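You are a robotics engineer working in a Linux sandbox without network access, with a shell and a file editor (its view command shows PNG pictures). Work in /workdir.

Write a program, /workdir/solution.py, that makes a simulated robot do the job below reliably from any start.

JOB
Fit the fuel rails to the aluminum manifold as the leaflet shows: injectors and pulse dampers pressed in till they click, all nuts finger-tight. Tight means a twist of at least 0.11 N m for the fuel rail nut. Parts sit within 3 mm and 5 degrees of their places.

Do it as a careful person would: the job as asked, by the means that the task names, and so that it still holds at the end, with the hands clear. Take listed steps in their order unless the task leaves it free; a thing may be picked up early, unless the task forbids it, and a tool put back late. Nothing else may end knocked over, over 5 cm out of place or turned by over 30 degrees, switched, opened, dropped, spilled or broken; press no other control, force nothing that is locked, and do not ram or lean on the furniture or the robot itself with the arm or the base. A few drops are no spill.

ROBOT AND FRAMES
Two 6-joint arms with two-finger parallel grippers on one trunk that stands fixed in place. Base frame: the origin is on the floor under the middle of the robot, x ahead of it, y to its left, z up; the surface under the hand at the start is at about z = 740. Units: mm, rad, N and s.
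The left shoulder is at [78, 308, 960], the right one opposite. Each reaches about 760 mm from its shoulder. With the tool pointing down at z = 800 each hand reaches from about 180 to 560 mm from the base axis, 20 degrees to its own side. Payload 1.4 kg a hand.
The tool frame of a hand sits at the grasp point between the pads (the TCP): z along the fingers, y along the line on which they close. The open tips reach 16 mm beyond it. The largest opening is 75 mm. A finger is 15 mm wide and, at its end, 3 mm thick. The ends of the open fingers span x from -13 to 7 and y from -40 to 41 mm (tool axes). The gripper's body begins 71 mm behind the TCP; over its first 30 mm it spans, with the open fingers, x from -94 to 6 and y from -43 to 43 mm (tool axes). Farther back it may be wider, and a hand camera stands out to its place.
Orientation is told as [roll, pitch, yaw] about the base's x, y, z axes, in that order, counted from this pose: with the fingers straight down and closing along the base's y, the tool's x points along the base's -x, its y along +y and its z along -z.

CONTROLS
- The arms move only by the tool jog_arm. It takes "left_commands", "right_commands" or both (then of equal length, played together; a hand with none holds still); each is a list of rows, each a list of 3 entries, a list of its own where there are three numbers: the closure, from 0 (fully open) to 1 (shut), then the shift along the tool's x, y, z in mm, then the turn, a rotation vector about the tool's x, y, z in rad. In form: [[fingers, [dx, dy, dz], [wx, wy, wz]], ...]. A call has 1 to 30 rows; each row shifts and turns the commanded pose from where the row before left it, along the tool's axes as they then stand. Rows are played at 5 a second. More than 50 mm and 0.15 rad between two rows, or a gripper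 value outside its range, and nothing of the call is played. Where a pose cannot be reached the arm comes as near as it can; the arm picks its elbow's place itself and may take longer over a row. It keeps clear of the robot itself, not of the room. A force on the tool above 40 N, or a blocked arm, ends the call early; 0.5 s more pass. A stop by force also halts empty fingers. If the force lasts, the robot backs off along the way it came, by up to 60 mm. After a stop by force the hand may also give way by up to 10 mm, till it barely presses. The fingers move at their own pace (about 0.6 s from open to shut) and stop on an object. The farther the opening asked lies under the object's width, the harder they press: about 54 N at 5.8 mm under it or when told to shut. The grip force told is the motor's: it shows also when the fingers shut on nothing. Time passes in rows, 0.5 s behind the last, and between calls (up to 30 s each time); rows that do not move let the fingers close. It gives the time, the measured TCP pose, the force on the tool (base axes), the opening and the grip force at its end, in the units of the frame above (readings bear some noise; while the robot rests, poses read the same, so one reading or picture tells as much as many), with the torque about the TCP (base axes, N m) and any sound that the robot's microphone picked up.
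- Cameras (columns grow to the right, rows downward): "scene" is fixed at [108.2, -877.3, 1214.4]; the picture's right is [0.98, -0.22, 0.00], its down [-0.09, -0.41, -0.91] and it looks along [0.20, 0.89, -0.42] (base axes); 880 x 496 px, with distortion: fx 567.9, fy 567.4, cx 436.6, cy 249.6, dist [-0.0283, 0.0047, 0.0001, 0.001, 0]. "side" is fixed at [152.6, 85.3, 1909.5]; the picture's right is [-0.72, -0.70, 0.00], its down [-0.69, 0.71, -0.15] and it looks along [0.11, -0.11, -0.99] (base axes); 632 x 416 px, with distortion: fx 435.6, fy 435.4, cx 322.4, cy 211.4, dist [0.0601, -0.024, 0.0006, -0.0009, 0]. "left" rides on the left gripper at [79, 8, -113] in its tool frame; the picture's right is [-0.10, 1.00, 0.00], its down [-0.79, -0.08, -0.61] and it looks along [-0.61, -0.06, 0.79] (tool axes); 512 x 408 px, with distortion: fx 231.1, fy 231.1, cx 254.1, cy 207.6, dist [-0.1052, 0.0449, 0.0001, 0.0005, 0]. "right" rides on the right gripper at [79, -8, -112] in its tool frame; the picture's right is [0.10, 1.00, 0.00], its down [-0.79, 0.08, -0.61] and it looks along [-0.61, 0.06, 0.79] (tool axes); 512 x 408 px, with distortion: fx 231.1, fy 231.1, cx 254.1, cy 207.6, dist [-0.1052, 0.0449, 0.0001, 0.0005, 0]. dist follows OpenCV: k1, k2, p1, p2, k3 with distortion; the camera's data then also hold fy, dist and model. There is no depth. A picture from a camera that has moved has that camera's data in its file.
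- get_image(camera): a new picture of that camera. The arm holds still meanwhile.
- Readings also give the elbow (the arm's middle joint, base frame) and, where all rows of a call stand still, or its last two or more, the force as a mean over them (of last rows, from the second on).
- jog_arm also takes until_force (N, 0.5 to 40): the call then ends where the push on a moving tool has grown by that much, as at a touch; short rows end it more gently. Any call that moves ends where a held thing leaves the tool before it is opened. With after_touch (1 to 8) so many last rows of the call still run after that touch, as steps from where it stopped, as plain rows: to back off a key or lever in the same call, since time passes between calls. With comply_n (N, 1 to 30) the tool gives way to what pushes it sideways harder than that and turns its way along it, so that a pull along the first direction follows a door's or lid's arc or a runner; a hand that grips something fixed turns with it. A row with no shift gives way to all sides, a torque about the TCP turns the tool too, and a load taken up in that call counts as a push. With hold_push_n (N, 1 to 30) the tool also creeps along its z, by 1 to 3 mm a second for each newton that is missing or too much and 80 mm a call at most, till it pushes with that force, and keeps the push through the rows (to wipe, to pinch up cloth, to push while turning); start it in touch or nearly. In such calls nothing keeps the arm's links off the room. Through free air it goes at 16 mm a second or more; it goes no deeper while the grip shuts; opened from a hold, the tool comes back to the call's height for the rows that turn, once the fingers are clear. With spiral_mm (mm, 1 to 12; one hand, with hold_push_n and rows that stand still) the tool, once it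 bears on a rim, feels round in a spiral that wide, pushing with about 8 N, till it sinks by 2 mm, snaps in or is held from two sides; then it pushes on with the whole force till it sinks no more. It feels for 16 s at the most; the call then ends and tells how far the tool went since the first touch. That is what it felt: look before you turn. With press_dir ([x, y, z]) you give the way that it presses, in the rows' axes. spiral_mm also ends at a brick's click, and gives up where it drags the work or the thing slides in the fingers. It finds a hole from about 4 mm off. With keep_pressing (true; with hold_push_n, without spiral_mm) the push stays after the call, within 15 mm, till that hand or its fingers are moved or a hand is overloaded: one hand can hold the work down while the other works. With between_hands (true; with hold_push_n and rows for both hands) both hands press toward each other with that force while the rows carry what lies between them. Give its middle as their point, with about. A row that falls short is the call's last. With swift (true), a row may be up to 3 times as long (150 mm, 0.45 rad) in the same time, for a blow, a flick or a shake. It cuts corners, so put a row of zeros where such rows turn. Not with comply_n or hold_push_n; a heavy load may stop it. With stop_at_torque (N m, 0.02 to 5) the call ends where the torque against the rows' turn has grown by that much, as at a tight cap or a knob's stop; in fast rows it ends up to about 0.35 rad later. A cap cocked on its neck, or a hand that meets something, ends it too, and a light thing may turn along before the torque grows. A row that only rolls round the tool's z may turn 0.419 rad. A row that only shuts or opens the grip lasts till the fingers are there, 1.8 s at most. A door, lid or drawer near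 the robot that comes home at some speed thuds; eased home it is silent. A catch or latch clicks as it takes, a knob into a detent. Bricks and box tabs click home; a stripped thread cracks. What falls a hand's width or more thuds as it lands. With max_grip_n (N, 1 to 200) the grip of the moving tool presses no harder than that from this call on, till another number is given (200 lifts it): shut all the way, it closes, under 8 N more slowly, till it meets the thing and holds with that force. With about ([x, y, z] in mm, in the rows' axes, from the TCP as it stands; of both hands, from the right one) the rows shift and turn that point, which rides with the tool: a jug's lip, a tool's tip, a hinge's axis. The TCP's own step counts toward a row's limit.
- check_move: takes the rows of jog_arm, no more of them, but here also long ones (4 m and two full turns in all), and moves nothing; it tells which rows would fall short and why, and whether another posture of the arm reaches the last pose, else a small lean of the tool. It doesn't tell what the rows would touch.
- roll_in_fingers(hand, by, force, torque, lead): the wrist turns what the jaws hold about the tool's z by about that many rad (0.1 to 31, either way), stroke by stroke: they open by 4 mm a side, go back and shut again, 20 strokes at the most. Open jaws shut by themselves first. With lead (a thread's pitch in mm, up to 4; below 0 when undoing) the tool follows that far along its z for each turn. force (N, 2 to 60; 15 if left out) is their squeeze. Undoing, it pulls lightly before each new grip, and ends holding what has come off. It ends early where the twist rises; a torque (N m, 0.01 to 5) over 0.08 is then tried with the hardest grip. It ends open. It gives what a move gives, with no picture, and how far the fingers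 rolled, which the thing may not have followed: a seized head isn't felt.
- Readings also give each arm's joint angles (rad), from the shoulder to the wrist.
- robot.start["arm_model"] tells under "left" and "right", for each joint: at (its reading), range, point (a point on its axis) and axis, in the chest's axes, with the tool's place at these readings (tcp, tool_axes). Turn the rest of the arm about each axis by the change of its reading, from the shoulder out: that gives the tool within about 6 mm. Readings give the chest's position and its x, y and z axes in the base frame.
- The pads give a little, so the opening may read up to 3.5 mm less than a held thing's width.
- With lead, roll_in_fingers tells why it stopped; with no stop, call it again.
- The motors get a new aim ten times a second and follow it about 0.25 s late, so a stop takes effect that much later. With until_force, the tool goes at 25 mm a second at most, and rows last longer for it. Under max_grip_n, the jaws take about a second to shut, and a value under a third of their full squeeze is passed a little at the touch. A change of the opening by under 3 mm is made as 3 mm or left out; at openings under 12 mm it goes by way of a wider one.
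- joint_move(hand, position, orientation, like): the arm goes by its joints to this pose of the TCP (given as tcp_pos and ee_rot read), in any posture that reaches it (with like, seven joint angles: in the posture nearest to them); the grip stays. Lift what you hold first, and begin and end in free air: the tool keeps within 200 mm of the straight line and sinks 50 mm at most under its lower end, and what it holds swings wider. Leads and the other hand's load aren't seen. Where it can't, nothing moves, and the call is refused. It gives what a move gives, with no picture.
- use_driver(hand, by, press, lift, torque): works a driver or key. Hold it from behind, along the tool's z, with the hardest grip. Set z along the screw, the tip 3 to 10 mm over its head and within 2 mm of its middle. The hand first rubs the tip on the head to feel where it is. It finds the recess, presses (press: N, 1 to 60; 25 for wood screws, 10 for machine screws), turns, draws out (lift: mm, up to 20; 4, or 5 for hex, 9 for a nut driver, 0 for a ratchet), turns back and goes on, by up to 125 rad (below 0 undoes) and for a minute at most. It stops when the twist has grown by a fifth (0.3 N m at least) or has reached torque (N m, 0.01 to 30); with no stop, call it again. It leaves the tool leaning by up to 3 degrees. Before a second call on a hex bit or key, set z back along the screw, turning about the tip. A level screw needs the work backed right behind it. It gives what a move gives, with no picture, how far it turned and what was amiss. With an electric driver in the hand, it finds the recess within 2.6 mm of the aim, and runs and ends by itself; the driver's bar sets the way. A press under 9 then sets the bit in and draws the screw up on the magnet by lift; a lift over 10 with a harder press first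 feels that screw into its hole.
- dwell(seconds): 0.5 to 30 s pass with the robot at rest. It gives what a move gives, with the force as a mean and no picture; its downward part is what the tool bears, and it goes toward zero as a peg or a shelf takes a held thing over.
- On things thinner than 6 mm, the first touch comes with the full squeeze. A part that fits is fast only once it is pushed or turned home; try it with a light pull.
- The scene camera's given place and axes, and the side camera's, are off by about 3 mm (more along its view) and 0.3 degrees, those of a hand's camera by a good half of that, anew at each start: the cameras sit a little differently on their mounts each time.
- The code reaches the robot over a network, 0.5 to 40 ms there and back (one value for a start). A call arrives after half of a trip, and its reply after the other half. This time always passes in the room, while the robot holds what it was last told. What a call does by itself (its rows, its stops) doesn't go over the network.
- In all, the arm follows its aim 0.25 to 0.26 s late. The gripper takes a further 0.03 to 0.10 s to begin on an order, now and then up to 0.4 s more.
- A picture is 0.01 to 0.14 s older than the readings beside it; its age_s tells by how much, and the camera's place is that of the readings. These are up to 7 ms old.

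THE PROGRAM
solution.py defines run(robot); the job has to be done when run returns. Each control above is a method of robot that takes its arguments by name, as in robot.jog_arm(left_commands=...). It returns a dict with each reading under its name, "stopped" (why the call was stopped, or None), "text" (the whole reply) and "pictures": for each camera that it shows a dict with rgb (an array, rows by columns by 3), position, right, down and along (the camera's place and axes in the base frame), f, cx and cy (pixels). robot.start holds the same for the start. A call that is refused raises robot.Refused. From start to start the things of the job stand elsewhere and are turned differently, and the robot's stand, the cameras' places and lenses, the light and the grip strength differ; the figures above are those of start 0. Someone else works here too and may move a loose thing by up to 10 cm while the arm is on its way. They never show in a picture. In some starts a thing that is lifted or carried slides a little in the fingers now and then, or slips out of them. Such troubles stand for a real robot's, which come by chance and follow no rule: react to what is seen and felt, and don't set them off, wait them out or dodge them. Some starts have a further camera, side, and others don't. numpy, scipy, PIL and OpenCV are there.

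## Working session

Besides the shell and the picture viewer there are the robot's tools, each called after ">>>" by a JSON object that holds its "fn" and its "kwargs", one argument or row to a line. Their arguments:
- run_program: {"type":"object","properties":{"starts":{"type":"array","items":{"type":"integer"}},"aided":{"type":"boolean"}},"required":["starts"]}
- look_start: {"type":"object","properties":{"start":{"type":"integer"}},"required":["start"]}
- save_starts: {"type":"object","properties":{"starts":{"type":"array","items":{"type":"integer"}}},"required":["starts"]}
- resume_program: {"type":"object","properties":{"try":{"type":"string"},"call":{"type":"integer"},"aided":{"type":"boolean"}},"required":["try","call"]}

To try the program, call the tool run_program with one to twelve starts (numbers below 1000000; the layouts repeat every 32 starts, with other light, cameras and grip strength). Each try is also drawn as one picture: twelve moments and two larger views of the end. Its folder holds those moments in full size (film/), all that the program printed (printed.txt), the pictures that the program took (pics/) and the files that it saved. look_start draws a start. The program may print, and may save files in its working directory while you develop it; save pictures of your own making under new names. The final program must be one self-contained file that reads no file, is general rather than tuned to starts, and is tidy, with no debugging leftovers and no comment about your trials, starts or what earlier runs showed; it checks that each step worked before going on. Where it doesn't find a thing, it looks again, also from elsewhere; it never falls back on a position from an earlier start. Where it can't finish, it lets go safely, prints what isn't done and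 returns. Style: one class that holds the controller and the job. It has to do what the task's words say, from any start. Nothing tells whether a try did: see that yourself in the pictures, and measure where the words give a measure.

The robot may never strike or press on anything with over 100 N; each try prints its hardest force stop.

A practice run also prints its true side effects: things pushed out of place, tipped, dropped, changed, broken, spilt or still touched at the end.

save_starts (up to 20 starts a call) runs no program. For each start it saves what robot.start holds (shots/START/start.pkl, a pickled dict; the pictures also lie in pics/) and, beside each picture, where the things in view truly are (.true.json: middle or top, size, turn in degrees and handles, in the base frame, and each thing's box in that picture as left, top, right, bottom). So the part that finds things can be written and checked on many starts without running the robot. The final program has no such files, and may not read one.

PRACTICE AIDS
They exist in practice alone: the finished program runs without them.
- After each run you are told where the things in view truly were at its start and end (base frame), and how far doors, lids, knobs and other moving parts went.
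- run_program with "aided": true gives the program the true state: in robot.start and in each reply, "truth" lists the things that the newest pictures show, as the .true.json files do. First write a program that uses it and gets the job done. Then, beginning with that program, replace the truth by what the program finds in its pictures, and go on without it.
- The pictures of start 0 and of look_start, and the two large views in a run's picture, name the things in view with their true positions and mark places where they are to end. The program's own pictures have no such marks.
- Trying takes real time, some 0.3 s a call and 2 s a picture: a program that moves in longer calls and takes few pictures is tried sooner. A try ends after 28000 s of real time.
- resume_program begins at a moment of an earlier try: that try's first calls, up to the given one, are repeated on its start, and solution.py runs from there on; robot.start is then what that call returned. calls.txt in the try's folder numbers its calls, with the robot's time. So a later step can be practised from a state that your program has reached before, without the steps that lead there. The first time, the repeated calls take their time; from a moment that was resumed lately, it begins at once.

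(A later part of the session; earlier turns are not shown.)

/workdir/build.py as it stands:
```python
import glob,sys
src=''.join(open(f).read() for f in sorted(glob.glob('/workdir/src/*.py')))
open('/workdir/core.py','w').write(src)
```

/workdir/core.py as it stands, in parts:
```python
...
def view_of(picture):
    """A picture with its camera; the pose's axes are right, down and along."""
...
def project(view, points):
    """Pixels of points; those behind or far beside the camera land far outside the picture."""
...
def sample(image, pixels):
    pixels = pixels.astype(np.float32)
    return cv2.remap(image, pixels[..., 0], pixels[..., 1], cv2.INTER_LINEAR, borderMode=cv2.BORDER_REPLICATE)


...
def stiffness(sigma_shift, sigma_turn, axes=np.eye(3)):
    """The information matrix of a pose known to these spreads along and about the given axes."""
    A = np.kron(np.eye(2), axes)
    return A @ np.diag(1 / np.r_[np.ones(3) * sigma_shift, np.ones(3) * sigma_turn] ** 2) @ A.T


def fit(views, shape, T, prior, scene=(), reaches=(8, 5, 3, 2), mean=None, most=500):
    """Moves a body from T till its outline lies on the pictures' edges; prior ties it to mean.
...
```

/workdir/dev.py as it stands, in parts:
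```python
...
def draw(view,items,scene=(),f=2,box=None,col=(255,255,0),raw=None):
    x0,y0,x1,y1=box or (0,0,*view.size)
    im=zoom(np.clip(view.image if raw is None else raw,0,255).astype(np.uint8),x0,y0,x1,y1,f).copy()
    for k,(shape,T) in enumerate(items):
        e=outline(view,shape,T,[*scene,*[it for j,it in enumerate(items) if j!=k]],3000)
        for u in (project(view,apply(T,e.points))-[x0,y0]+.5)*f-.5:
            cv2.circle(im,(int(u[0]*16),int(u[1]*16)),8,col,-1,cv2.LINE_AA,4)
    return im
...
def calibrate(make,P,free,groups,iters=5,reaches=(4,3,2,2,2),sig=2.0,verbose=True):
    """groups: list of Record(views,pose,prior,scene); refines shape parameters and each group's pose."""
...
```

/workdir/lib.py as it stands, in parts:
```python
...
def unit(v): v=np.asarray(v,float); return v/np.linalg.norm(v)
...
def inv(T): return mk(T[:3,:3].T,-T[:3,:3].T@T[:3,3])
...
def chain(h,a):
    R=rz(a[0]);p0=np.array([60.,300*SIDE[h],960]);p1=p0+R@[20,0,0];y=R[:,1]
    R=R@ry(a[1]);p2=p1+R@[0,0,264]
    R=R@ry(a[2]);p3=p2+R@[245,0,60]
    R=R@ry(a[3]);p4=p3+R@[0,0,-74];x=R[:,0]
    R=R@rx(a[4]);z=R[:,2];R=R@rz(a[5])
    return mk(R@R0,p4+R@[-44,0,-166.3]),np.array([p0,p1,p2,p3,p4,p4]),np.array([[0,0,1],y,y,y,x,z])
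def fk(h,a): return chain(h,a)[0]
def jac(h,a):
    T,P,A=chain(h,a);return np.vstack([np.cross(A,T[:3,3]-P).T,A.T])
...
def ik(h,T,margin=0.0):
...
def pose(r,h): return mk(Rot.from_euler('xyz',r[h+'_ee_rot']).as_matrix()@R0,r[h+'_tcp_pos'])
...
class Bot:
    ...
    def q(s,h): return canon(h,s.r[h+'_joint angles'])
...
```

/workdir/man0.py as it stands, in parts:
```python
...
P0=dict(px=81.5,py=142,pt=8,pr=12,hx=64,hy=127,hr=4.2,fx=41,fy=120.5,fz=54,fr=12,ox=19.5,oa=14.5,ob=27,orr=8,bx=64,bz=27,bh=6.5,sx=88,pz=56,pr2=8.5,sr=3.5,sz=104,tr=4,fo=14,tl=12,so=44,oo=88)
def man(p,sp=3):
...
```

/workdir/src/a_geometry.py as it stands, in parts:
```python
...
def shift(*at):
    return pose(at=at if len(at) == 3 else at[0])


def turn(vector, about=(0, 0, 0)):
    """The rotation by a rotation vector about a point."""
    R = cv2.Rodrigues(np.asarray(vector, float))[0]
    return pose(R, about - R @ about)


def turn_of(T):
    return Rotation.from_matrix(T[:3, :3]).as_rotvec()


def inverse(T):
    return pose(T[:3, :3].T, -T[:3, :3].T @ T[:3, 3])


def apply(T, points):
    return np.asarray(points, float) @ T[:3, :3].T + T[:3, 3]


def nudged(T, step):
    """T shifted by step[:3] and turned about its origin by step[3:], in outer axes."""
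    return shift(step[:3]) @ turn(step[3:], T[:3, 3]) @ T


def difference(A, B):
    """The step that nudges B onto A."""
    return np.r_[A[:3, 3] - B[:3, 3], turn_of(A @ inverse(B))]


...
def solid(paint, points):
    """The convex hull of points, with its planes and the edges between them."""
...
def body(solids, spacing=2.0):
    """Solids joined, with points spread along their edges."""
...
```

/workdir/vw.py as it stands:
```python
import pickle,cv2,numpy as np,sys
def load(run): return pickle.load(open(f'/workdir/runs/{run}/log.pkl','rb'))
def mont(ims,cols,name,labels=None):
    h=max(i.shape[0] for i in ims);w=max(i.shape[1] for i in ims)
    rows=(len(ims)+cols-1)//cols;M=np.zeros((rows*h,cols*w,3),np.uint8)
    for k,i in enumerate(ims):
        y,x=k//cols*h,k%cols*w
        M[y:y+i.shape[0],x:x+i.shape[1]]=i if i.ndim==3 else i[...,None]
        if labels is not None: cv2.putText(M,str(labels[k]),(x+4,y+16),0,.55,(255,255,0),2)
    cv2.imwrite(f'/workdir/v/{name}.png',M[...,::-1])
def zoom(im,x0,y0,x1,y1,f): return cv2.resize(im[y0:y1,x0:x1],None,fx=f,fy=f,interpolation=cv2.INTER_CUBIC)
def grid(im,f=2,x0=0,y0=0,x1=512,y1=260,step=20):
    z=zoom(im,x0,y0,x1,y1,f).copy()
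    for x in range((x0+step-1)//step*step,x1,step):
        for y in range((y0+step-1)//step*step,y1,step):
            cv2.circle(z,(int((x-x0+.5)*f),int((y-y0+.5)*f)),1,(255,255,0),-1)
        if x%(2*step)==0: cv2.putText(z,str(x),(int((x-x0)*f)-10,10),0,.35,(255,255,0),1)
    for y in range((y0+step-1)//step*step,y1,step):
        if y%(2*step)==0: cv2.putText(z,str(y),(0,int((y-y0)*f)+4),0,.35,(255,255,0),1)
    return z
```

View /workdir/v/a.png

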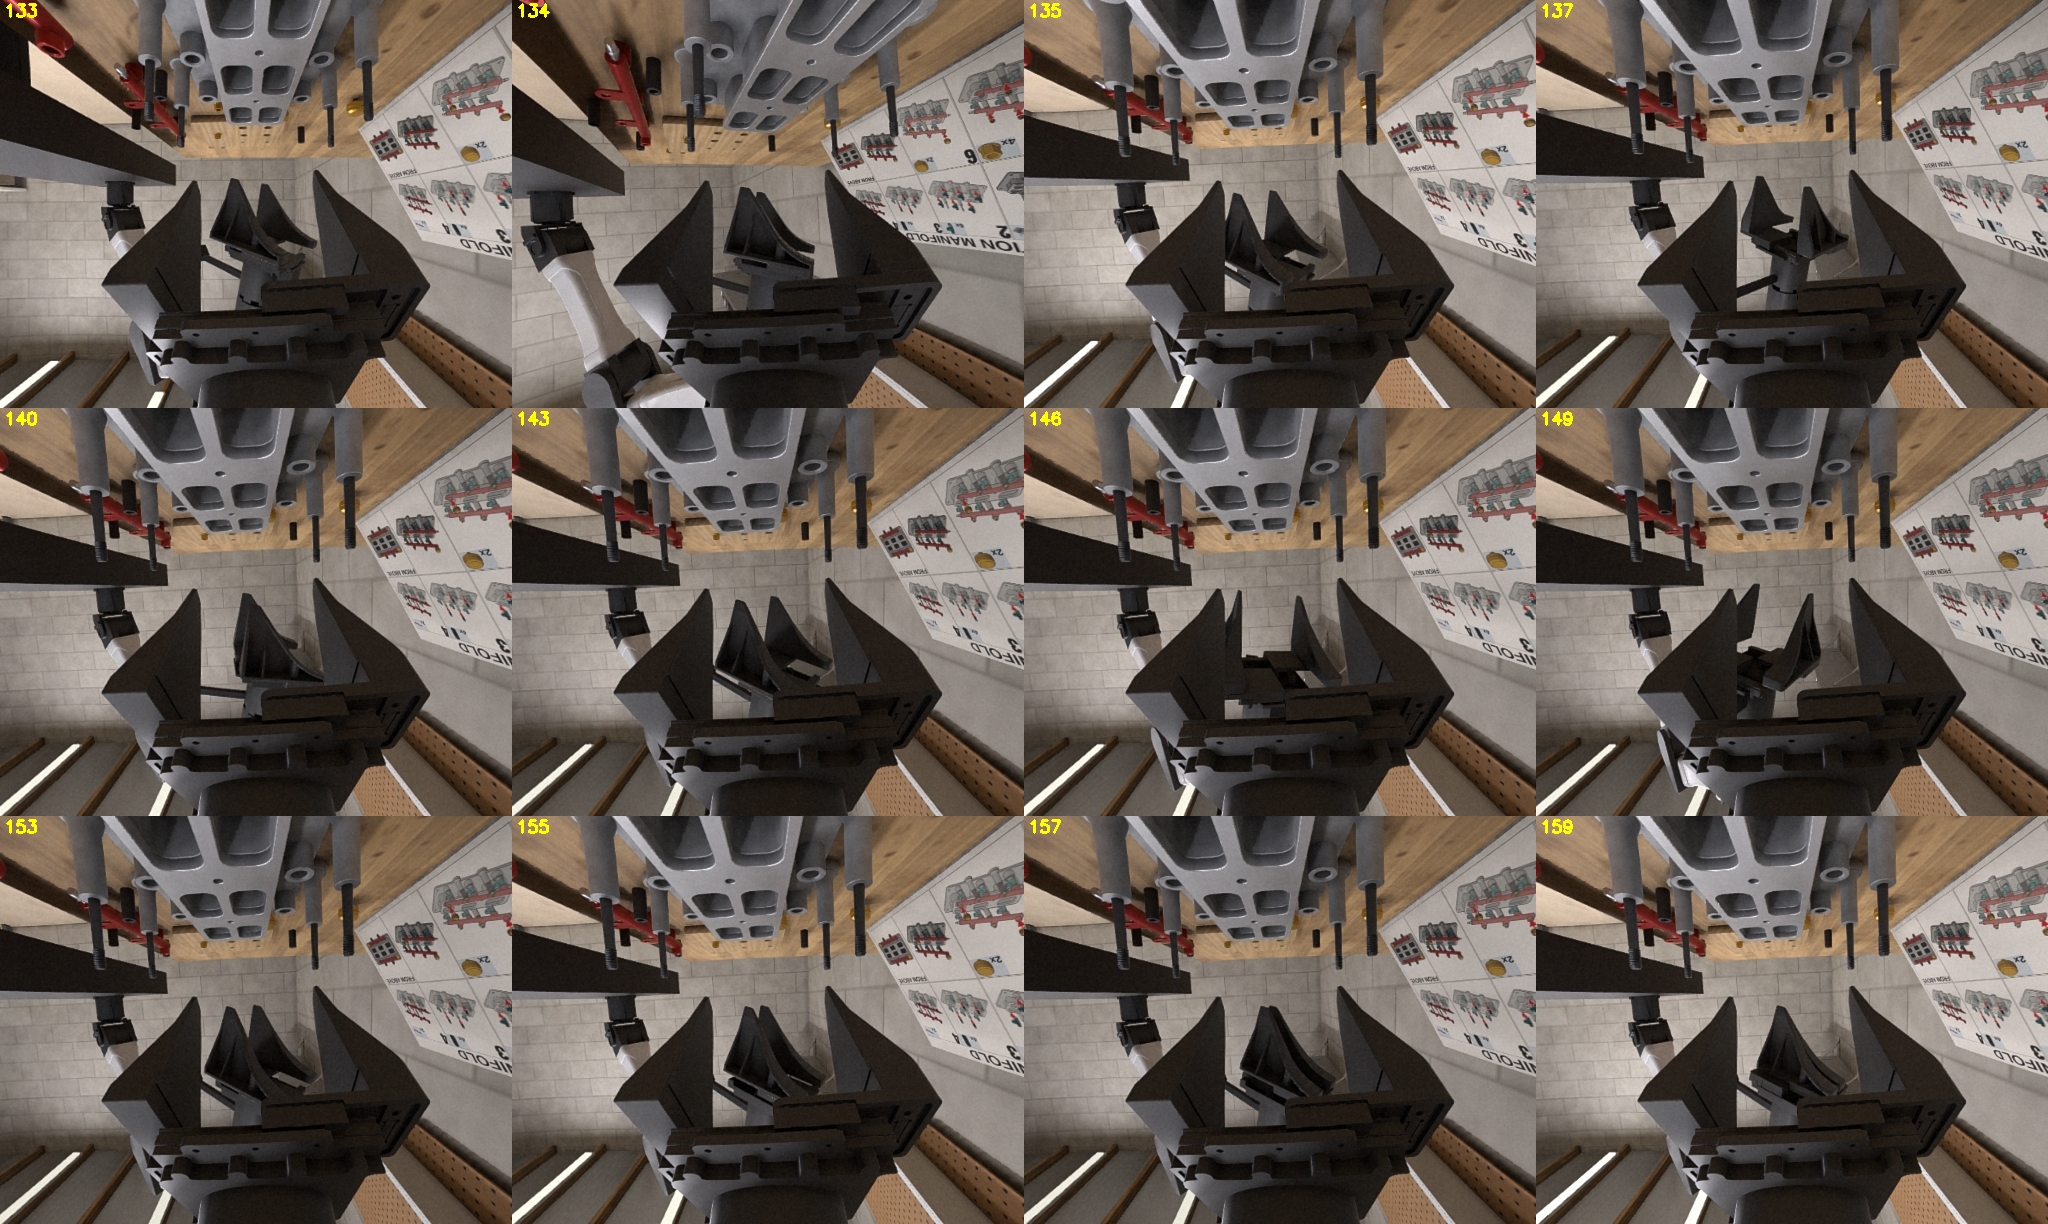

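```bash
cd /workdir; export OMP_NUM_THREADS=1; cat > cal1.py <<'E'
from man0 import *
from scipy.optimize import least_squares
P=pickle.load(open('manP.pkl','rb'));M=man(P)
L5=load('005_start0');R=pickle.load(open('man_poses.pkl','rb'))
L=load('007_start0');TM=shift(404,38,742)@turn(Z*.045)
def angles(l,h=None):
    h=h or l['cam'];return lib.ik(h,lib.pose(l['r'],h),-.1)
off={};mount={}
for h in ('left','right'):
    ids=[i for i in range(21) if L5[i]['cam']==h]
    mount[h]=inverse(lib.pose(L5[ids[0]]['r'],h))@view_of(L5[ids[0]]['pic']).pose
    f=lambda x:np.concatenate([difference(lib.fk(h,angles(L5[i])+x)@mount[h],TM@inverse(R[i].pose)@view_of(L5[i]['pic']).pose)*[1,1,1,200,200,200] for i in ids]+[x*20])
    s=least_squares(f,np.zeros(6));off[h]=s.x;print(h,np.degrees(s.x),np.sqrt(np.mean(s.fun**2)))
G=[]
for i,l in enumerate(L):
    h=l['cam']
    if h not in off: continue
    v=view_of(l['pic']);v.pose=lib.fk(h,angles(l)+off[h])@mount[h]
    r=fit([v],M,TM,stiffness(15,.06),reaches=(16,12,8,5,3,2),most=400)
    if r.score>.45 and r.count>100: G.append(Record(views=[v],pose=r.pose,prior=stiffness(30,.2),i=i))
    else: print(i,l['tag'],round(r.score,2),end='; ')
print(len(G))
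P=calibrate(man,P,[k for k in P0 if k not in('oo',)],[g for g in G if L[g.i]['tag'] in('cal','grip')][::2],3,reaches=(3,2))
pickle.dump(P,open('manP.pkl','wb'));M=man(P);D=[]
for g in G:
    r=fit(g.views,M,g.pose,stiffness(30,.2),reaches=(3,2,2),most=700);l=L[g.i];h=l['cam']
    D.append(dict(i=g.i,h=h,tag=l['tag'],a=angles(l),c=lib.ik(h,l['cmd'][h],-.1),cam=inverse(r.pose)@g.views[0].pose,score=r.score,r=l['r'],sd=np.sqrt(np.diag(np.linalg.inv(r.seen+1e-9*np.eye(6))))))
pickle.dump((D,mount),open('cal7.pkl','wb'))
E
time python3 cal1.py
cat > cal2.py <<'E'
from dev import *
import lib
from scipy.optimize import least_squares
D,mount=pickle.load(open('cal7.pkl','rb'))
def grav(h,a):
    T,P,A=lib.chain(h,a)
    ms=[(1.2,(P[1]+P[2])/2,2),(1.0,(P[2]+P[3])/2,3),(.45,P[3]*.4+P[4]*.6,4),(.9,apply(T,[-40,0,-105]),6)]
    return np.array([sum(A[j]@np.cross(p-P[j],[0,0,-9.81*m]) for m,p,k in ms if k>j) for j in range(6)])/1000
for d in D:
    d['g']=grav(d['h'],d['a']);d['e']=d['c']-d['a']
    J=lib.jac(d['h'],d['a']);d['tau']=J[:3].T@np.array(d['r'][d['h']+'_mean force'])/1000+J[3:].T@d['r'][d['h']+'_moment']
for h in ('left','right'):
    S=[d for d in D if d['h']==h and d['tag'] not in('close',)]
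    for name,use in (('offset',[0]),('+sag',[0,1]),('+sign g',[0,1,2]),('+dir',[0,1,2,3]),('+mount',[0,1,2,3,4])):
        def f(x):
            x=x.reshape(6,6)*np.array([i in use or i==5 for i in range(6)])[:,None];TM=nudged(shift(404,38,742),x[5]*[100,100,100,1,1,1])
            return np.concatenate([difference(lib.fk(h,d['a']+x[0]+x[1]*d['g']/10+x[2]*np.tanh(d['g']/.05)+x[3]*np.tanh(d['e']/.005))@nudged(mount[h],x[4]*[100,100,100,1,1,1]),TM@d['cam'])*[1,1,1,200,200,200] for d in S]+[x[:4].ravel()*10,x[4]*50,x[5]*[10,10,20,300,300,1]])
        s=least_squares(f,np.zeros(36),loss='soft_l1');r=s.fun[:6*len(S)].reshape(-1,6)
        print(h,name,'rms',np.sqrt(np.mean(r**2,0))*[1,1,1,.286,.286,.286])
        if name in('+sag','+mount'): print((s.x.reshape(6,6)*np.array([[57.3]*6]*4+[[100]*3+[57.3]*3]*2))[use+[5]])
    E=np.array([d['e'] for d in S]);Tq=np.array([d['tau'] for d in S])
    print('cmd-err mean',np.degrees(E.mean(0)),'sd',np.degrees(E.std(0)));print('Kp',[np.polyfit(E[:,j],Tq[:,j],1).round(2).tolist() for j in range(6)],[np.corrcoef(E[:,j],Tq[:,j])[0,1].round(2) for j in range(6)])
print(np.median([d['sd'] for d in D],0)*[1,1,1,57,57,57])
pickle.dump(D,open('cal7b.pkl','wb'))
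E
python3 cal2.py
```

```text
left [-0.61  6.45 -8.58  7.06  2.   -0.05] 3.299595499755861
right [-0.85 -0.77  3.5  -4.01 -0.93  1.75] 2.6326620667354486
65 home 0.13; 73 cal 0.15; 74 cal 0.12; 84 cal 0.09; 94 cal 0.11; 97 cal 0.26; 134 grip 0.16; 148
score 0.787 step 0.99
score 0.794 step 0.2
score 0.794 step 0.14
px=82.12(0.05) py=142.56(0.07) pt=2.56(0.20) pr=13.74(0.19) hx=64.46(0.08) hy=129.00(0.09) hr=4.04(0.05) fx=40.96(0.09) fy=125.20(0.08) fz=47.46(0.16) fr=13.45(0.35) ox=19.52(0.02) oa=14.35(0.02) ob=27.16(0.03) orr=9.41(0.11) bx=64.61(0.04) bz=23.68(0.16) bh=7.14(0.03) sx=87.87(0.04) pz=53.56(0.16) pr2=8.73(0.03) sr=3.33(0.02) sz=101.44(0.21) tr=3.64(0.03) fo=14.72(0.05) tl=13.43(0.27) so=43.96(0.03)
real	0m34.255s
user	0m31.832s
sys	0m1.576s
Traceback (most recent call last):
  File "/workdir/cal2.py", line 11, in <module>
    J=lib.jac(d['h'],d['a']);d['tau']=J[:3].T@np.array(d['r'][d['h']+'_mean force'])/1000+J[3:].T@d['r'][d['h']+'_moment']
                                                       ~~~~~~^^^^^^^^^^^^^^^^^^^^^^
KeyError: 'right_mean force'
```

```bash
cd /workdir; export OMP_NUM_THREADS=1; sed -i "s/d\['h'\]+'_mean force'/d['h']+'_force'/" cal2.py; python3 cal2.py
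```

```text
left offset rms [1.63 2.12 1.32 0.14 0.14 0.18]
left +sag rms [1.58 2.13 1.23 0.12 0.14 0.17]
[[ -0.49  -1.78   2.59   3.72   1.47  -2.24]
 [ -0.     0.96  -0.07   7.4    5.26   2.1 ]
 [-31.62  18.51  10.83  -0.48   0.53   0.48]]
left +sign g rms [1.49 2.09 1.18 0.11 0.14 0.19]
left +dir rms [1.49 1.92 0.96 0.1  0.12 0.15]
left +mount rms [0.68 0.81 0.72 0.08 0.08 0.1 ]
[[ -0.79  -0.99   0.69   5.05   1.51  -2.22]
 [ -0.     1.19  -0.44   6.68   1.52  -0.01]
 [  0.    -0.99   0.69   0.18  -0.02   0.14]
 [ -0.24  -0.14  -0.06  -0.04  -0.14  -0.07]
 [ -3.57  -0.28   0.7   -0.12  -0.17   0.2 ]
 [-29.94  13.68  17.42  -0.52   0.38   0.04]]
cmd-err mean [ 0.02  0.37 -0.33  0.05  0.04 -0.19] sd [0.25 1.04 0.88 0.85 0.86 0.94]
Kp [[-37.68, -0.17], [13.26, -0.03], [-86.86, -0.18], [47.64, 0.23], [1.92, -0.07], [-3.68, -0.01]] [np.float64(-0.29), np.float64(0.41), np.float64(-0.89), np.float64(0.67), np.float64(0.16), np.float64(-0.38)]
right offset rms [1.87 1.71 1.04 0.19 0.17 0.17]
right +sag rms [1.81 1.71 1.03 0.17 0.16 0.17]
[[-1.16 -0.31  0.61 -1.16 -0.31 -2.04]
 [ 0.    0.36 -1.98  7.26 -2.66  1.71]
 [ 3.21  3.82 16.66  0.69  0.86 -1.38]]
right +sign g rms [1.76 1.68 1.02 0.18 0.15 0.18]
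right +dir rms [1.64 1.6  0.97 0.14 0.14 0.11]
right +mount rms [0.72 0.87 0.85 0.09 0.09 0.1 ]
[[-0.88 -0.41  0.05 -2.33 -0.72 -1.76]
 [-0.    0.69  0.34  3.81  1.61  0.  ]
 [ 0.   -0.41  0.05  1.17 -0.05  0.08]
 [-0.17 -0.07 -0.05 -0.06 -0.04 -0.06]
 [-2.3   0.1   5.9  -0.2  -0.17  0.07]
 [ 3.47  4.55 10.23  0.36  0.79 -1.01]]
cmd-err mean [ 0.12  0.34 -0.53  0.34 -0.03 -0.14] sd [0.32 1.15 1.04 0.99 0.73 1.04]
Kp [[-37.66, -0.05], [18.48, 0.16], [-78.85, -0.28], [44.19, 0.12], [-2.05, -0.03], [-1.03, -0.0]] [np.float64(-0.45), np.float64(0.48), np.float64(-0.82), np.float64(0.58), np.float64(-0.2), np.float64(-0.11)]
[0.13 0.15 0.24 0.11 0.12 0.07]
```

```bash
cd /workdir; export OMP_NUM_THREADS=1; cat > cal3.py <<'E'
from dev import *
import lib
from scipy.optimize import least_squares
D=pickle.load(open('cal7b.pkl','rb'));mount=pickle.load(open('cal7.pkl','rb'))[1]
S=[d for d in D if d['tag'] not in('close',)]
def fk2(h,a,geo):
    T,P,A=lib.chain(h,a)
    T=T.copy();T[:3,3]+=unit(P[2]-P[1])*geo[0]+unit(P[3]-P[2])*geo[1]+unit(P[4]-P[3])*geo[2]
    return nudged(T,np.r_[0,0,0,0,0,0]) if not geo[3:].any() else turn([geo[3]/100,geo[4]/100,0],P[0])@T
for name,use in (('off+sag',[0,1]),('+dir',[0,1,3]),('+sign',[0,1,2,3]),('+mount',[0,1,2,3,4]),('+geo',[0,1,2,3,4,5])):
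    def f(x):
        TM=nudged(shift(404,38,744),np.r_[x[72:75]*100,0,0,x[75]]);sc=1+x[76];out=[]
        p={h:x[36*k:36*k+36].reshape(6,6)*np.array([i in use for i in range(6)])[:,None] for k,h in enumerate(('left','right'))}
        for d in S:
            h=d['h'];y=p[h];C=d['cam'].copy();C[:3,3]*=sc
            out.append(difference(fk2(h,d['a']+y[0]+y[1]*d['g']/10+y[2]*np.tanh(d['g']/.05)+y[3]*np.tanh(d['e']/.005),y[5]*100)@nudged(mount[h],y[4]*[100,100,100,1,1,1]),TM@C)*[1,1,1,400,400,400])
        return np.concatenate(out+[x[:72]*np.tile(np.repeat([5,5,30,30,50,50],6),2)])
    s=least_squares(f,np.zeros(77),loss='soft_l1',max_nfev=15);r=s.fun[:6*len(S)].reshape(-1,6)
    print(name,'rms',np.sqrt(np.mean(r**2,0))*[1,1,1,.143,.143,.143],'man',s.x[72:77]*[100,100,100,57,100])
    if name in('+dir','+geo'):
        for k in (0,1): print((s.x[36*k:36*k+36].reshape(6,6)*np.array([[57.3]*6]*4+[[100]*3+[57.3]*3]+[[100]*6]))[use])
for d,x in zip(S,r):
    if d['h']=='left' and d['tag'][0]=='j': print(d['tag'],np.degrees(d['e']),x*[1,1,1,.143,.143,.143],d['r']['left_force'],d['r']['left_moment'])
E
python3 cal3.py
```

```text
off+sag rms [1.67 1.61 1.65 0.21 0.2  0.19] man [-5.37 14.54 -0.74  1.16  3.21]
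+dir rms [0.65 0.67 1.17 0.18 0.19 0.14] man [-12.13  28.14   3.36   2.62   2.92]
[[ 1.89 -0.47 -0.06  4.76  2.14 -2.59]
 [ 0.    0.72  0.83  5.59 -0.91  0.3 ]
 [-0.18  0.03 -0.14 -0.22 -0.1  -0.04]]
[[ 2.74  0.39  0.54 -1.75 -1.23 -1.53]
 [-0.    0.12 -1.87  5.18 -2.24 -0.96]
 [-0.22 -0.1  -0.05 -0.08 -0.05 -0.06]]
+sign rms [0.65 0.65 0.81 0.18 0.15 0.13] man [-11.75  27.58   3.72   2.55   2.87]
+mount rms [3.38 2.76 2.45 0.31 0.37 0.19] man [-1.98  3.75 -0.14  1.02  1.8 ]
+geo rms [1.16 1.68 1.04 0.11 0.11 0.1 ] man [-5.87  9.06  0.53  0.47  2.4 ]
[[-0.08  1.56 -0.99  4.34  1.92 -1.99]
 [ 0.   -0.51 -0.38  0.22 -0.08 -0.  ]
 [-0.    1.52 -0.95  0.51 -0.07  0.02]
 [-0.24 -0.09 -0.01  0.01 -0.12 -0.04]
 [-1.21  1.44  2.47 -0.12 -0.17  0.77]
 [ 2.78  4.01 -0.98  0.29 -0.09 -0.  ]]
[[ 0.47 -0.03  0.65 -1.24 -0.75 -1.04]
 [ 0.    0.64  0.45  0.35  0.01  0.  ]
 [ 0.   -0.03  0.63 -1.05  0.12  0.08]
 [-0.19 -0.05 -0.02 -0.06 -0.07 -0.09]
 [-0.81  0.47 -0.33 -0.22 -0.2   0.65]
 [-3.37 -3.57  1.53  0.22 -2.25 -0.  ]]
j0 [ 0.14 -0.57  0.34 -0.82  0.72 -0.45] [ 0.16  1.05 -0.7   0.05  0.03 -0.04] [2.8, -1.8, 1.7] [0.0, 0.09, 0.03]
j0 [-0.16 -0.7   0.53 -0.91  0.62 -0.54] [ 0.13 -0.23 -0.48 -0.03  0.04 -0.12] [4.4, -1.6, 1.5] [-0.03, 0.08, 0.05]
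j0 [-0.18 -0.77  0.61 -0.87  0.42 -0.47] [-0.27 -1.04 -0.45 -0.    0.02 -0.01] [3.5, -1.9, 0.5] [-0.03, 0.04, 0.04]
j0 [ 0.03 -0.71  0.26 -0.76  0.42 -0.34] [ 0.16  0.21 -0.55  0.04  0.06  0.05] [2.2, -0.8, 0.0] [-0.02, 0.08, 0.01]
j1 [ 0.04  1.1  -0.01 -0.52  0.42 -0.35] [-0.34  0.45 -1.27 -0.01 -0.01  0.05] [-0.9, 0.9, 1.7] [0.0, 0.1, -0.02]
j1 [ 0.06 -1.51  0.27 -0.81  0.45 -0.31] [-0.02  0.09 -0.14 -0.02  0.04 -0.03] [3.5, -0.7, -0.4] [0.01, 0.05, -0.01]
j1 [ 0.1  -1.16  0.45 -0.92  0.35 -0.33] [ 0.34 -0.55  0.62  0.04  0.01 -0.04] [4.3, -1.8, 0.5] [-0.01, 0.03, 0.0]
j1 [ 0.    1.23  0.23 -0.43  0.44 -0.35] [ 0.35  0.36 -0.37 -0.06  0.09  0.11] [0.3, -1.0, 2.8] [0.03, 0.06, 0.0]
j2 [ 0.15  1.23  0.04 -0.11  0.44 -0.38] [-0.62 -0.33 -0.71 -0.04  0.02 -0.11] [0.0, -1.3, 2.2] [-0.02, 0.05, -0.03]
j2 [ 0.16  1.2  -1.49 -0.09  0.37 -0.4 ] [-0.36 -0.78 -0.37  0.01 -0.02 -0.11] [-4.5, 2.1, -1.0] [-0.02, 0.06, 0.02]
j2 [ 0.02  1.25 -1.66 -0.1   0.34 -0.35] [ 0.39  0.1   0.22 -0.02 -0.04  0.11] [-5.1, 1.9, -2.7] [-0.04, 0.02, 0.02]
j2 [ 0.03  1.27 -0.22 -0.09  0.42 -0.37] [ 0.02  0.24  0.12 -0.09 -0.02  0.07] [0.9, -0.5, 2.6] [0.02, 0.05, 0.01]
j3 [ 0.06  1.22 -0.42  1.01  0.43 -0.33] [-0.24  0.21 -0.02  0.01  0.07 -0.01] [-1.3, 1.1, 1.1] [-0.05, -0.02, 0.04]
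j3 [-0.01  1.16 -0.42 -0.83  0.39 -0.36] [ 0.45  0.56 -0.65 -0.07 -0.06  0.15] [-1.4, 0.9, 0.5] [0.02, 0.08, -0.01]
j3 [-0.02  1.12 -0.31 -1.45  0.38 -0.3 ] [ 0.69  0.34 -0.04 -0.03 -0.    0.1 ] [-3.3, -0.3, 0.5] [0.01, 0.08, 0.05]
j3 [-0.02  1.18 -0.39  0.88  0.46 -0.26] [ 0.06  0.72 -0.01 -0.03  0.12  0.05] [-4.3, 1.1, 0.0] [-0.04, -0.06, 0.05]
j4 [-0.01  0.98 -0.44  0.28  0.9  -0.31] [ 0.09  0.8  -0.37  0.    0.07  0.1 ] [-4.7, 2.2, -1.3] [-0.05, -0.01, 0.0]
j4 [ 0.01  1.02 -0.46  0.35 -0.86 -0.29] [ 0.17  0.57 -0.24  0.    0.02  0.03] [-4.4, 0.5, -1.0] [0.03, -0.09, 0.07]
j4 [-0.03  0.85 -0.33  0.28 -0.75 -0.29] [ 0.31  0.54 -0.36 -0.03  0.05  0.09] [-5.3, 2.0, -1.1] [0.01, -0.09, 0.06]
j4 [-0.01  0.92 -0.35  0.22  0.92 -0.31] [0.02 0.51 0.09 0.06 0.01 0.12] [-0.9, -0.6, 0.8] [-0.02, 0.03, 0.03]
j5 [-0.02  0.91 -0.4   0.3   0.73  0.95] [ 0.24  0.56 -0.27 -0.05  0.05  0.07] [-1.1, 1.4, 0.3] [-0.03, 0.06, -0.07]
j5 [-0.01  0.9  -0.37  0.28  0.58 -0.65] [ 0.16  0.37 -0.15  0.01  0.02  0.13] [-3.8, 1.8, 0.0] [-0.05, -0.05, 0.04]
j5 [-0.07  0.88 -0.34  0.25  0.67 -0.82] [ 0.26  0.9  -0.23 -0.06  0.04  0.16] [-1.1, -0.6, 0.8] [-0.03, 0.02, 0.07]
j5 [ 0.04  0.89 -0.33  0.27  0.51  0.72] [-0.07 -0.1  -0.06  0.05 -0.04  0.07] [-1.9, 1.1, 0.3] [-0.05, 0.02, -0.08]
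```

```bash
cd /workdir; export OMP_NUM_THREADS=1; cat > man2.py <<'E'
from man0 import *
P=pickle.load(open('manP.pkl','rb'))
# plate 8 thick, scaled
def scaled(P,k,pt=8):
    Q={a:b*k for a,b in P.items()};dz=pt-Q['pt']
    for a in ('pt','fz','bz','pz','sz'): Q[a]+=dz
    return Q
import man0
def man_s(k):
    M=man({**P,**{a:P[a]+8-P['pt'] for a in ('pt','fz','bz','pz','sz')}})
    return body([solid(list(PAINTS)[s.paint],s.corners*k) for s in M.solids],3)
M=man_s(1.028)
def cands(view,zf=795):
    xs,ys=np.arange(150,850,4.),np.arange(-450,450,4.)
    g=np.stack([*np.meshgrid(xs,ys,indexing='ij'),np.full((len(xs),len(ys)),zf)],-1)
    im=np.log(sample(view.image,project(view,g))+10);lum=im.mean(2);warm=np.clip(im[...,0]-im[...,2],0,.4)
    out=[]
    for yaw in np.radians(np.arange(-90,90,6)):
        u=np.arange(-34,35)*4.;q=np.stack(np.meshgrid(u,u,indexing='ij'),-1)@turn(Z*yaw)[:2,:2];a,b=np.abs(q[...,0]),np.abs(q[...,1])
        top=(a<41)&(b<128);port=(np.abs(a-20)<14)&((b<27)|(np.abs(b-90.5)<27))
        t=((top&~port)/(top&~port).sum()-port/port.sum()).astype(np.float32);w=(top/top.sum()).astype(np.float32)
        F=lambda im,k:cv2.filter2D(im,-1,k)
        sd=np.sqrt(np.maximum(F(lum*lum,w)-F(lum,w)**2,0)+.01)
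        s=F(lum,t)/sd/2-1.5*F(warm,w);i,j=np.unravel_index(s.argmax(),s.shape);out.append((s[i,j],xs[i],ys[j],yaw))
    return sorted(out)[::-1]
if __name__=='__main__':
  res={}
  for i in range(32):
    s=pickle.load(open(f'shots/{i}/start.pkl','rb'));line=f'{i} '
    for c in ('scene','side'):
        v=view_of(s['pictures'][c]);sc,x,y,yaw=cands(v)[0]
        r=fit([v],M,shift(x,y,740)@turn(Z*yaw),stiffness([20,20,30],[.005,.005,.1]),reaches=(4,3,2,2))
        line+=f'| {c} {sc:.2f} {r.score:.2f} {r.pose[:3,3].round(1)} {np.degrees(turn_of(r.pose)[2]):.1f} ';res[i,c]=(r,v.pose[:3,3])
    print(line)
  pickle.dump(res,open('man32.pkl','wb'))
  k=[(r.pose[2,3]-740)/(e[2]-780) for r,e in res.values() if r.score>.55];print(np.median(k),np.std(k),len(k))
E
time python3 man2.py
```

```text
0 | scene 0.70 0.60 [401.6  57.  744.4] -0.1 | side 0.81 0.96 [400.2  51.4 737.9] -0.0 
1 | scene 0.79 0.69 [397.8 -46.2 734.3] 0.1 | side 0.59 0.61 [404.  -45.4 729.7] 0.0 
2 | scene 0.75 0.90 [398.6  48.1 732.6] -0.1 | side 0.35 0.43 [402.8 142.4 737.7] -0.1 
3 | scene 0.72 0.69 [400.6   0.2 732.3] 0.2 | side 0.87 0.93 [405.5   1.  729.5] -0.0 
4 | scene 0.77 0.78 [499.9  54.  737.4] -0.1 | side 0.34 0.49 [500.6  49.7 734.8] -0.1 
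5 | scene 0.71 0.67 [449.5 102.3 743.9] -0.2 | side 0.74 0.94 [444.3  98.8 733.6] 0.1 
6 | scene 0.80 0.66 [399.7   6.2 737.4] -0.2 | side 0.52 0.62 [403.   -5.5 732.1] -0.0 
7 | scene 0.59 0.63 [393.9   5.6 736.7] -0.0 | side 0.33 0.09 [844.6  22.7 738.7] -0.5 
8 | scene 0.83 0.87 [ 553.7 -101.3  739.4] -0.1 | side 0.60 0.88 [ 546.8 -105.3  732.2] 0.1 
9 | scene 0.71 0.76 [543.5  59.6 732.3] -0.2 | side 0.63 0.92 [550.   54.4 734.6] 0.2 
10 | scene 0.74 0.80 [394.6 -95.  735.9] 0.1 | side 0.66 0.68 [401.6 -96.1 737.2] 0.0 
11 | scene 0.84 0.79 [ 500.4 -104.7  735. ] 0.3 | side 0.65 0.92 [ 505.9 -100.   731.1] 0.2 
12 | scene 0.31 0.33 [451.9 -87.9 742.9] -0.0 | side 0.74 0.93 [452.4  -2.7 734. ] -0.0 
13 | scene 0.74 0.75 [402.1  53.1 730.7] -0.2 | side 0.49 0.54 [402.1  57.5 733.7] 0.4 
14 | scene 0.64 0.85 [555.6 101.  728.4] 0.0 | side 0.65 0.90 [551.6 103.9 733.2] 0.2 
15 | scene 0.83 0.74 [451.7  53.9 734.8] 0.1 | side 0.75 0.96 [450.   52.3 734.5] 0.1 
16 | scene 0.42 0.85 [501.5  -7.2 738.6] -0.0 | side 0.53 0.75 [501.3   3.7 735.7] 0.0 
17 | scene 0.86 0.74 [400.1   3.2 742.5] 0.1 | side 0.59 0.59 [402.1   2.7 739.9] -0.1 
18 | scene 0.43 0.52 [447.9   3.1 736.1] 0.2 | side 0.64 0.63 [446.1  -3.1 739.1] -0.1 
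19 | scene 0.13 0.08 [481.6 -50.8 736.5] -10.6 | side 0.73 0.97 [501.6 -95.7 734. ] 0.1 
20 | scene 0.76 0.72 [401.4 -96.7 738. ] -0.3 | side 0.58 0.86 [404.  -99.9 732.7] 0.1 
21 | scene 0.32 0.32 [400.3  58.4 737.1] -1.6 | side 0.83 0.94 [396.8  46.  738.7] 0.0 
22 | scene 0.62 0.58 [396.  107.6 741.1] 0.0 | side 0.43 0.62 [403.4  97.8 734.8] 0.3 
23 | scene 0.62 0.67 [452.6 -99.9 735.4] -0.0 | side 0.67 0.93 [ 448.5 -103.5  734.5] 0.1 
24 | scene 0.84 0.76 [444.8 101.  734.3] 0.1 | side 0.20 0.06 [845.1 132.1 740.4] -89.8 
25 | scene 0.77 0.80 [397.7 -50.  730.6] 0.3 | side 0.76 0.93 [402.8 -49.1 733.9] -0.0 
26 | scene 0.66 0.65 [405.4 105.9 735.1] -0.5 | side 0.76 0.86 [396.   94.7 728.8] -0.1 
27 | scene 0.72 0.74 [450.6 -13.1 737.9] -0.0 | side 0.68 0.75 [448.8  -3.9 732.4] -0.0 
28 | scene 0.77 0.62 [449.9  55.7 738.9] 0.1 | side 0.81 0.93 [455.3  48.  736.1] 0.2 
29 | scene 0.57 0.81 [497.7  46.  741.7] -0.0 | side 0.53 0.81 [497.3  50.4 730.1] -0.0 
30 | scene 0.79 0.77 [394.6 -50.6 741.3] 0.1 | side 0.60 0.91 [397.  -52.1 736. ] 0.0 
31 | scene 0.65 0.74 [550.5  96.4 735.3] -0.0 | side 0.70 0.86 [559.3 100.2 736.1] 0.2 
-0.005603179848457389 0.0056195057327797 55
real	0m19.653s
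user	0m18.099s
sys	0m0.126s
```

```bash
cd /workdir
export OMP_NUM_THREADS=1; cat > cal3.py <<'E'
from dev import *
import lib
D=pickle.load(open('cal7b.pkl','rb'));mount=pickle.load(open('cal7.pkl','rb'))[1]
S=[d for d in D if d['tag'] not in('close',)]
sc=90/88
for name,use in (('off',[0]),('off+sag',[0,1]),('+dir',[0,1,3]),('+sign',[0,1,2,3]),('+mount',[0,1,2,3,4]),('nosign',[0,1,3,4]),('nosag',[0,2,3,4])):
    def f(x):
        TM=nudged(shift(400,50,745.5),np.r_[x[60:63]*100,0,0,x[63]]);out=[]
        p={h:x[30*k:30*k+30].reshape(5,6)*np.array([i in use for i in range(5)])[:,None] for k,h in enumerate(('left','right'))}
        for d in S:
            h=d['h'];y=p[h];C=d['cam'].copy();C[:3,3]*=sc*(1+x[64])
            out.append(difference(lib.fk(h,d['a']+y[0]+y[1]*d['g']/10+y[2]*np.tanh(d['g']/.05)+y[3]*np.tanh(d['e']/.002))@nudged(mount[h],y[4]*[100,100,100,1,1,1]),TM@C)*[1,1,1,400,400,400])
        return np.concatenate(out+[x[:60]*np.tile(np.repeat([5,5,30,30,50],6),2),x[60:]*[100,100,10,500,300]])
    x=np.zeros(65)
    for it in range(6):
        r=f(x);J=np.array([(f(x+1e-5*e)-r)/1e-5 for e in np.eye(65)]).T;w=1/np.sqrt(1+(r/(1 if it>1 else 100))**2)
        x-=np.linalg.lstsq(J*w[:,None],r*w,rcond=None)[0]
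    r=f(x)[:6*len(S)].reshape(-1,6)
    print(name,'rms',np.sqrt(np.mean(r**2,0))*[1,1,1,.143,.143,.143],'man',x[60:]*[100,100,100,57,100])
    if name in('+mount','nosign'):
        for k in (0,1): print((x[30*k:30*k+30].reshape(5,6)*np.array([[57.3]*6]*4+[[100]*3+[57.3]*3]))[use])
print(np.array([d['g'] for d in S]).mean(0),np.array([d['g'] for d in S]).std(0))
E
python3 cal3.py
```

```text
off rms [0.86 0.99 0.86 0.22 0.18 0.19] man [-7.8  14.86  1.38  2.46  0.63]
off+sag rms [0.85 1.01 0.87 0.22 0.16 0.19] man [-7.89 15.38  1.92  2.52  0.6 ]
+dir rms [0.68 0.65 0.86 0.18 0.16 0.13] man [-7.17 14.59  1.89  2.41  0.55]
+sign rms [0.67 0.64 0.86 0.19 0.15 0.13] man [-7.2  14.7   1.86  2.43  0.56]
+mount rms [0.56 0.45 0.84 0.12 0.08 0.13] man [-8.18 14.71  3.81  2.53  0.27]
[[ 1.73 -0.15 -0.47  4.71  2.11 -2.33]
 [ 0.    0.58  1.13  2.62  0.65  0.  ]
 [ 0.   -0.   -0.01  0.29 -0.    0.21]
 [-0.17 -0.08 -0.01 -0.02 -0.12 -0.02]
 [-0.7  -0.28 -0.69 -0.13 -0.18  0.2 ]]
[[ 2.71 -0.28 -0.08 -1.51 -1.49 -1.48]
 [-0.    0.47 -0.48  3.83 -3.48 -0.16]
 [-0.   -0.01 -0.    0.18 -0.02 -0.47]
 [-0.17 -0.08 -0.03 -0.05 -0.05 -0.1 ]
 [-0.61 -0.16  1.62 -0.26 -0.18  0.16]]
nosign rms [0.56 0.45 0.84 0.12 0.1  0.13] man [-8.15 14.66  3.88  2.54  0.29]
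[[ 1.73 -0.18 -0.46  4.96  2.12 -2.33]
 [ 0.    0.6   1.09  3.48  0.29  3.8 ]
 [-0.17 -0.07 -0.   -0.02 -0.12 -0.02]
 [-0.73 -0.29 -0.77 -0.12 -0.17  0.2 ]]
[[  2.71  -0.3   -0.08  -1.3   -1.49  -1.46]
 [  0.     0.48  -0.54   3.84  -5.1  -53.22]
 [ -0.17  -0.08  -0.03  -0.05  -0.05  -0.09]
 [ -0.56  -0.16   1.66  -0.27  -0.17   0.15]]
nosag rms [0.59 0.45 0.85 0.12 0.1  0.14] man [-7.63 14.41  3.23  2.48  0.29]
[ 0.    7.76  4.86  0.38  0.04 -0.  ] [0.   1.14 0.19 0.17 0.12 0.01]
```

```bash
cd /workdir; export OMP_NUM_THREADS=1; cat > t1.py <<'E'
from man2 import *
M=man_s(90/88)
L=load('007_start0');s=pickle.load(open('shots/0/start.pkl','rb'))
for p in [s['pictures']['scene']]+[l['pic'] for l in L if l['cam']=='scene'][:2]:
    v=view_of(p);r=fit([v],M,shift(400,55,740),stiffness([20,20,30],[.005,.005,.1]),reaches=(8,6,4,3,2,2));print(r.score,r.pose[:3,3],np.degrees(turn_of(r.pose)))
E
python3 t1.py
python3 - <<'E'
s=open('/workdir/cal3.py').read()
s=s.replace("(('off',[0]),('off+sag',[0,1]),('+dir',[0,1,3]),('+sign',[0,1,2,3]),('+mount',[0,1,2,3,4]),('nosign',[0,1,3,4]),('nosag',[0,2,3,4]))","(('+mount',[0,1,2,3,4]),)")
s=s.replace("difference(lib.fk(h,d['a']+y[0]+y[1]*d['g']/10+y[2]*np.tanh(d['g']/.05)+y[3]*np.tanh(d['e']/.002))@","difference(shift(y[2][:3]*100)@turn(y[2][3:]*[1,1,0],np.array([60,300*lib.SIDE[h],920.]))@lib.fk(h,d['a']+y[0]+y[1]*d['g']/10+y[3]*np.tanh(d['e']/.002))@")
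s=s.replace("[5,5,30,30,50]","[5,5,10,30,50]").replace("x[60:]*[100,100,10,500,300]","x[60:]*[1000,1000,100,5000,300]").replace("[[57.3]*6]*4+[[100]*3+[57.3]*3]","[[57.3]*6]*2+[[100]*3+[57.3]*3]+[[57.3]*6]+[[100]*3+[57.3]*3]")
open('/workdir/cal4.py','w').write(s)
E
python3 cal4.py
```

```text
0.6010274090095948 [399.88  51.74 747.11] [ 0.14  0.06 -0.16]
0.5801439302379342 [399.94  52.16 747.  ] [ 0.14  0.04 -0.14]
0.5904070686848776 [399.85  51.6  747.21] [ 0.15  0.03 -0.18]
+mount rms [0.38 0.42 0.34 0.07 0.07 0.08] man [0.   0.   0.07 0.   0.16]
[[-0.75 -0.3   1.16  5.15  1.41 -2.37]
 [ 0.    0.47 -1.3   7.28  6.56  3.8 ]
 [22.83 -0.65 -7.37  0.31 -0.83 -0.  ]
 [-0.16 -0.07 -0.01 -0.03 -0.1  -0.07]
 [-0.9  -0.21 -1.1  -0.14 -0.15  0.14]]
[[ 0.2   0.38  0.51 -1.62 -0.69 -1.71]
 [-0.    0.54 -0.78  4.6   6.76 -0.46]
 [-4.89 -0.71 -2.66 -0.06 -1.23  0.  ]
 [-0.15 -0.07 -0.02 -0.04 -0.05 -0.08]
 [-0.32 -0.23  2.57 -0.19 -0.16  0.2 ]]
[ 0.    7.76  4.86  0.38  0.04 -0.  ] [0.   1.14 0.19 0.17 0.12 0.01]
```

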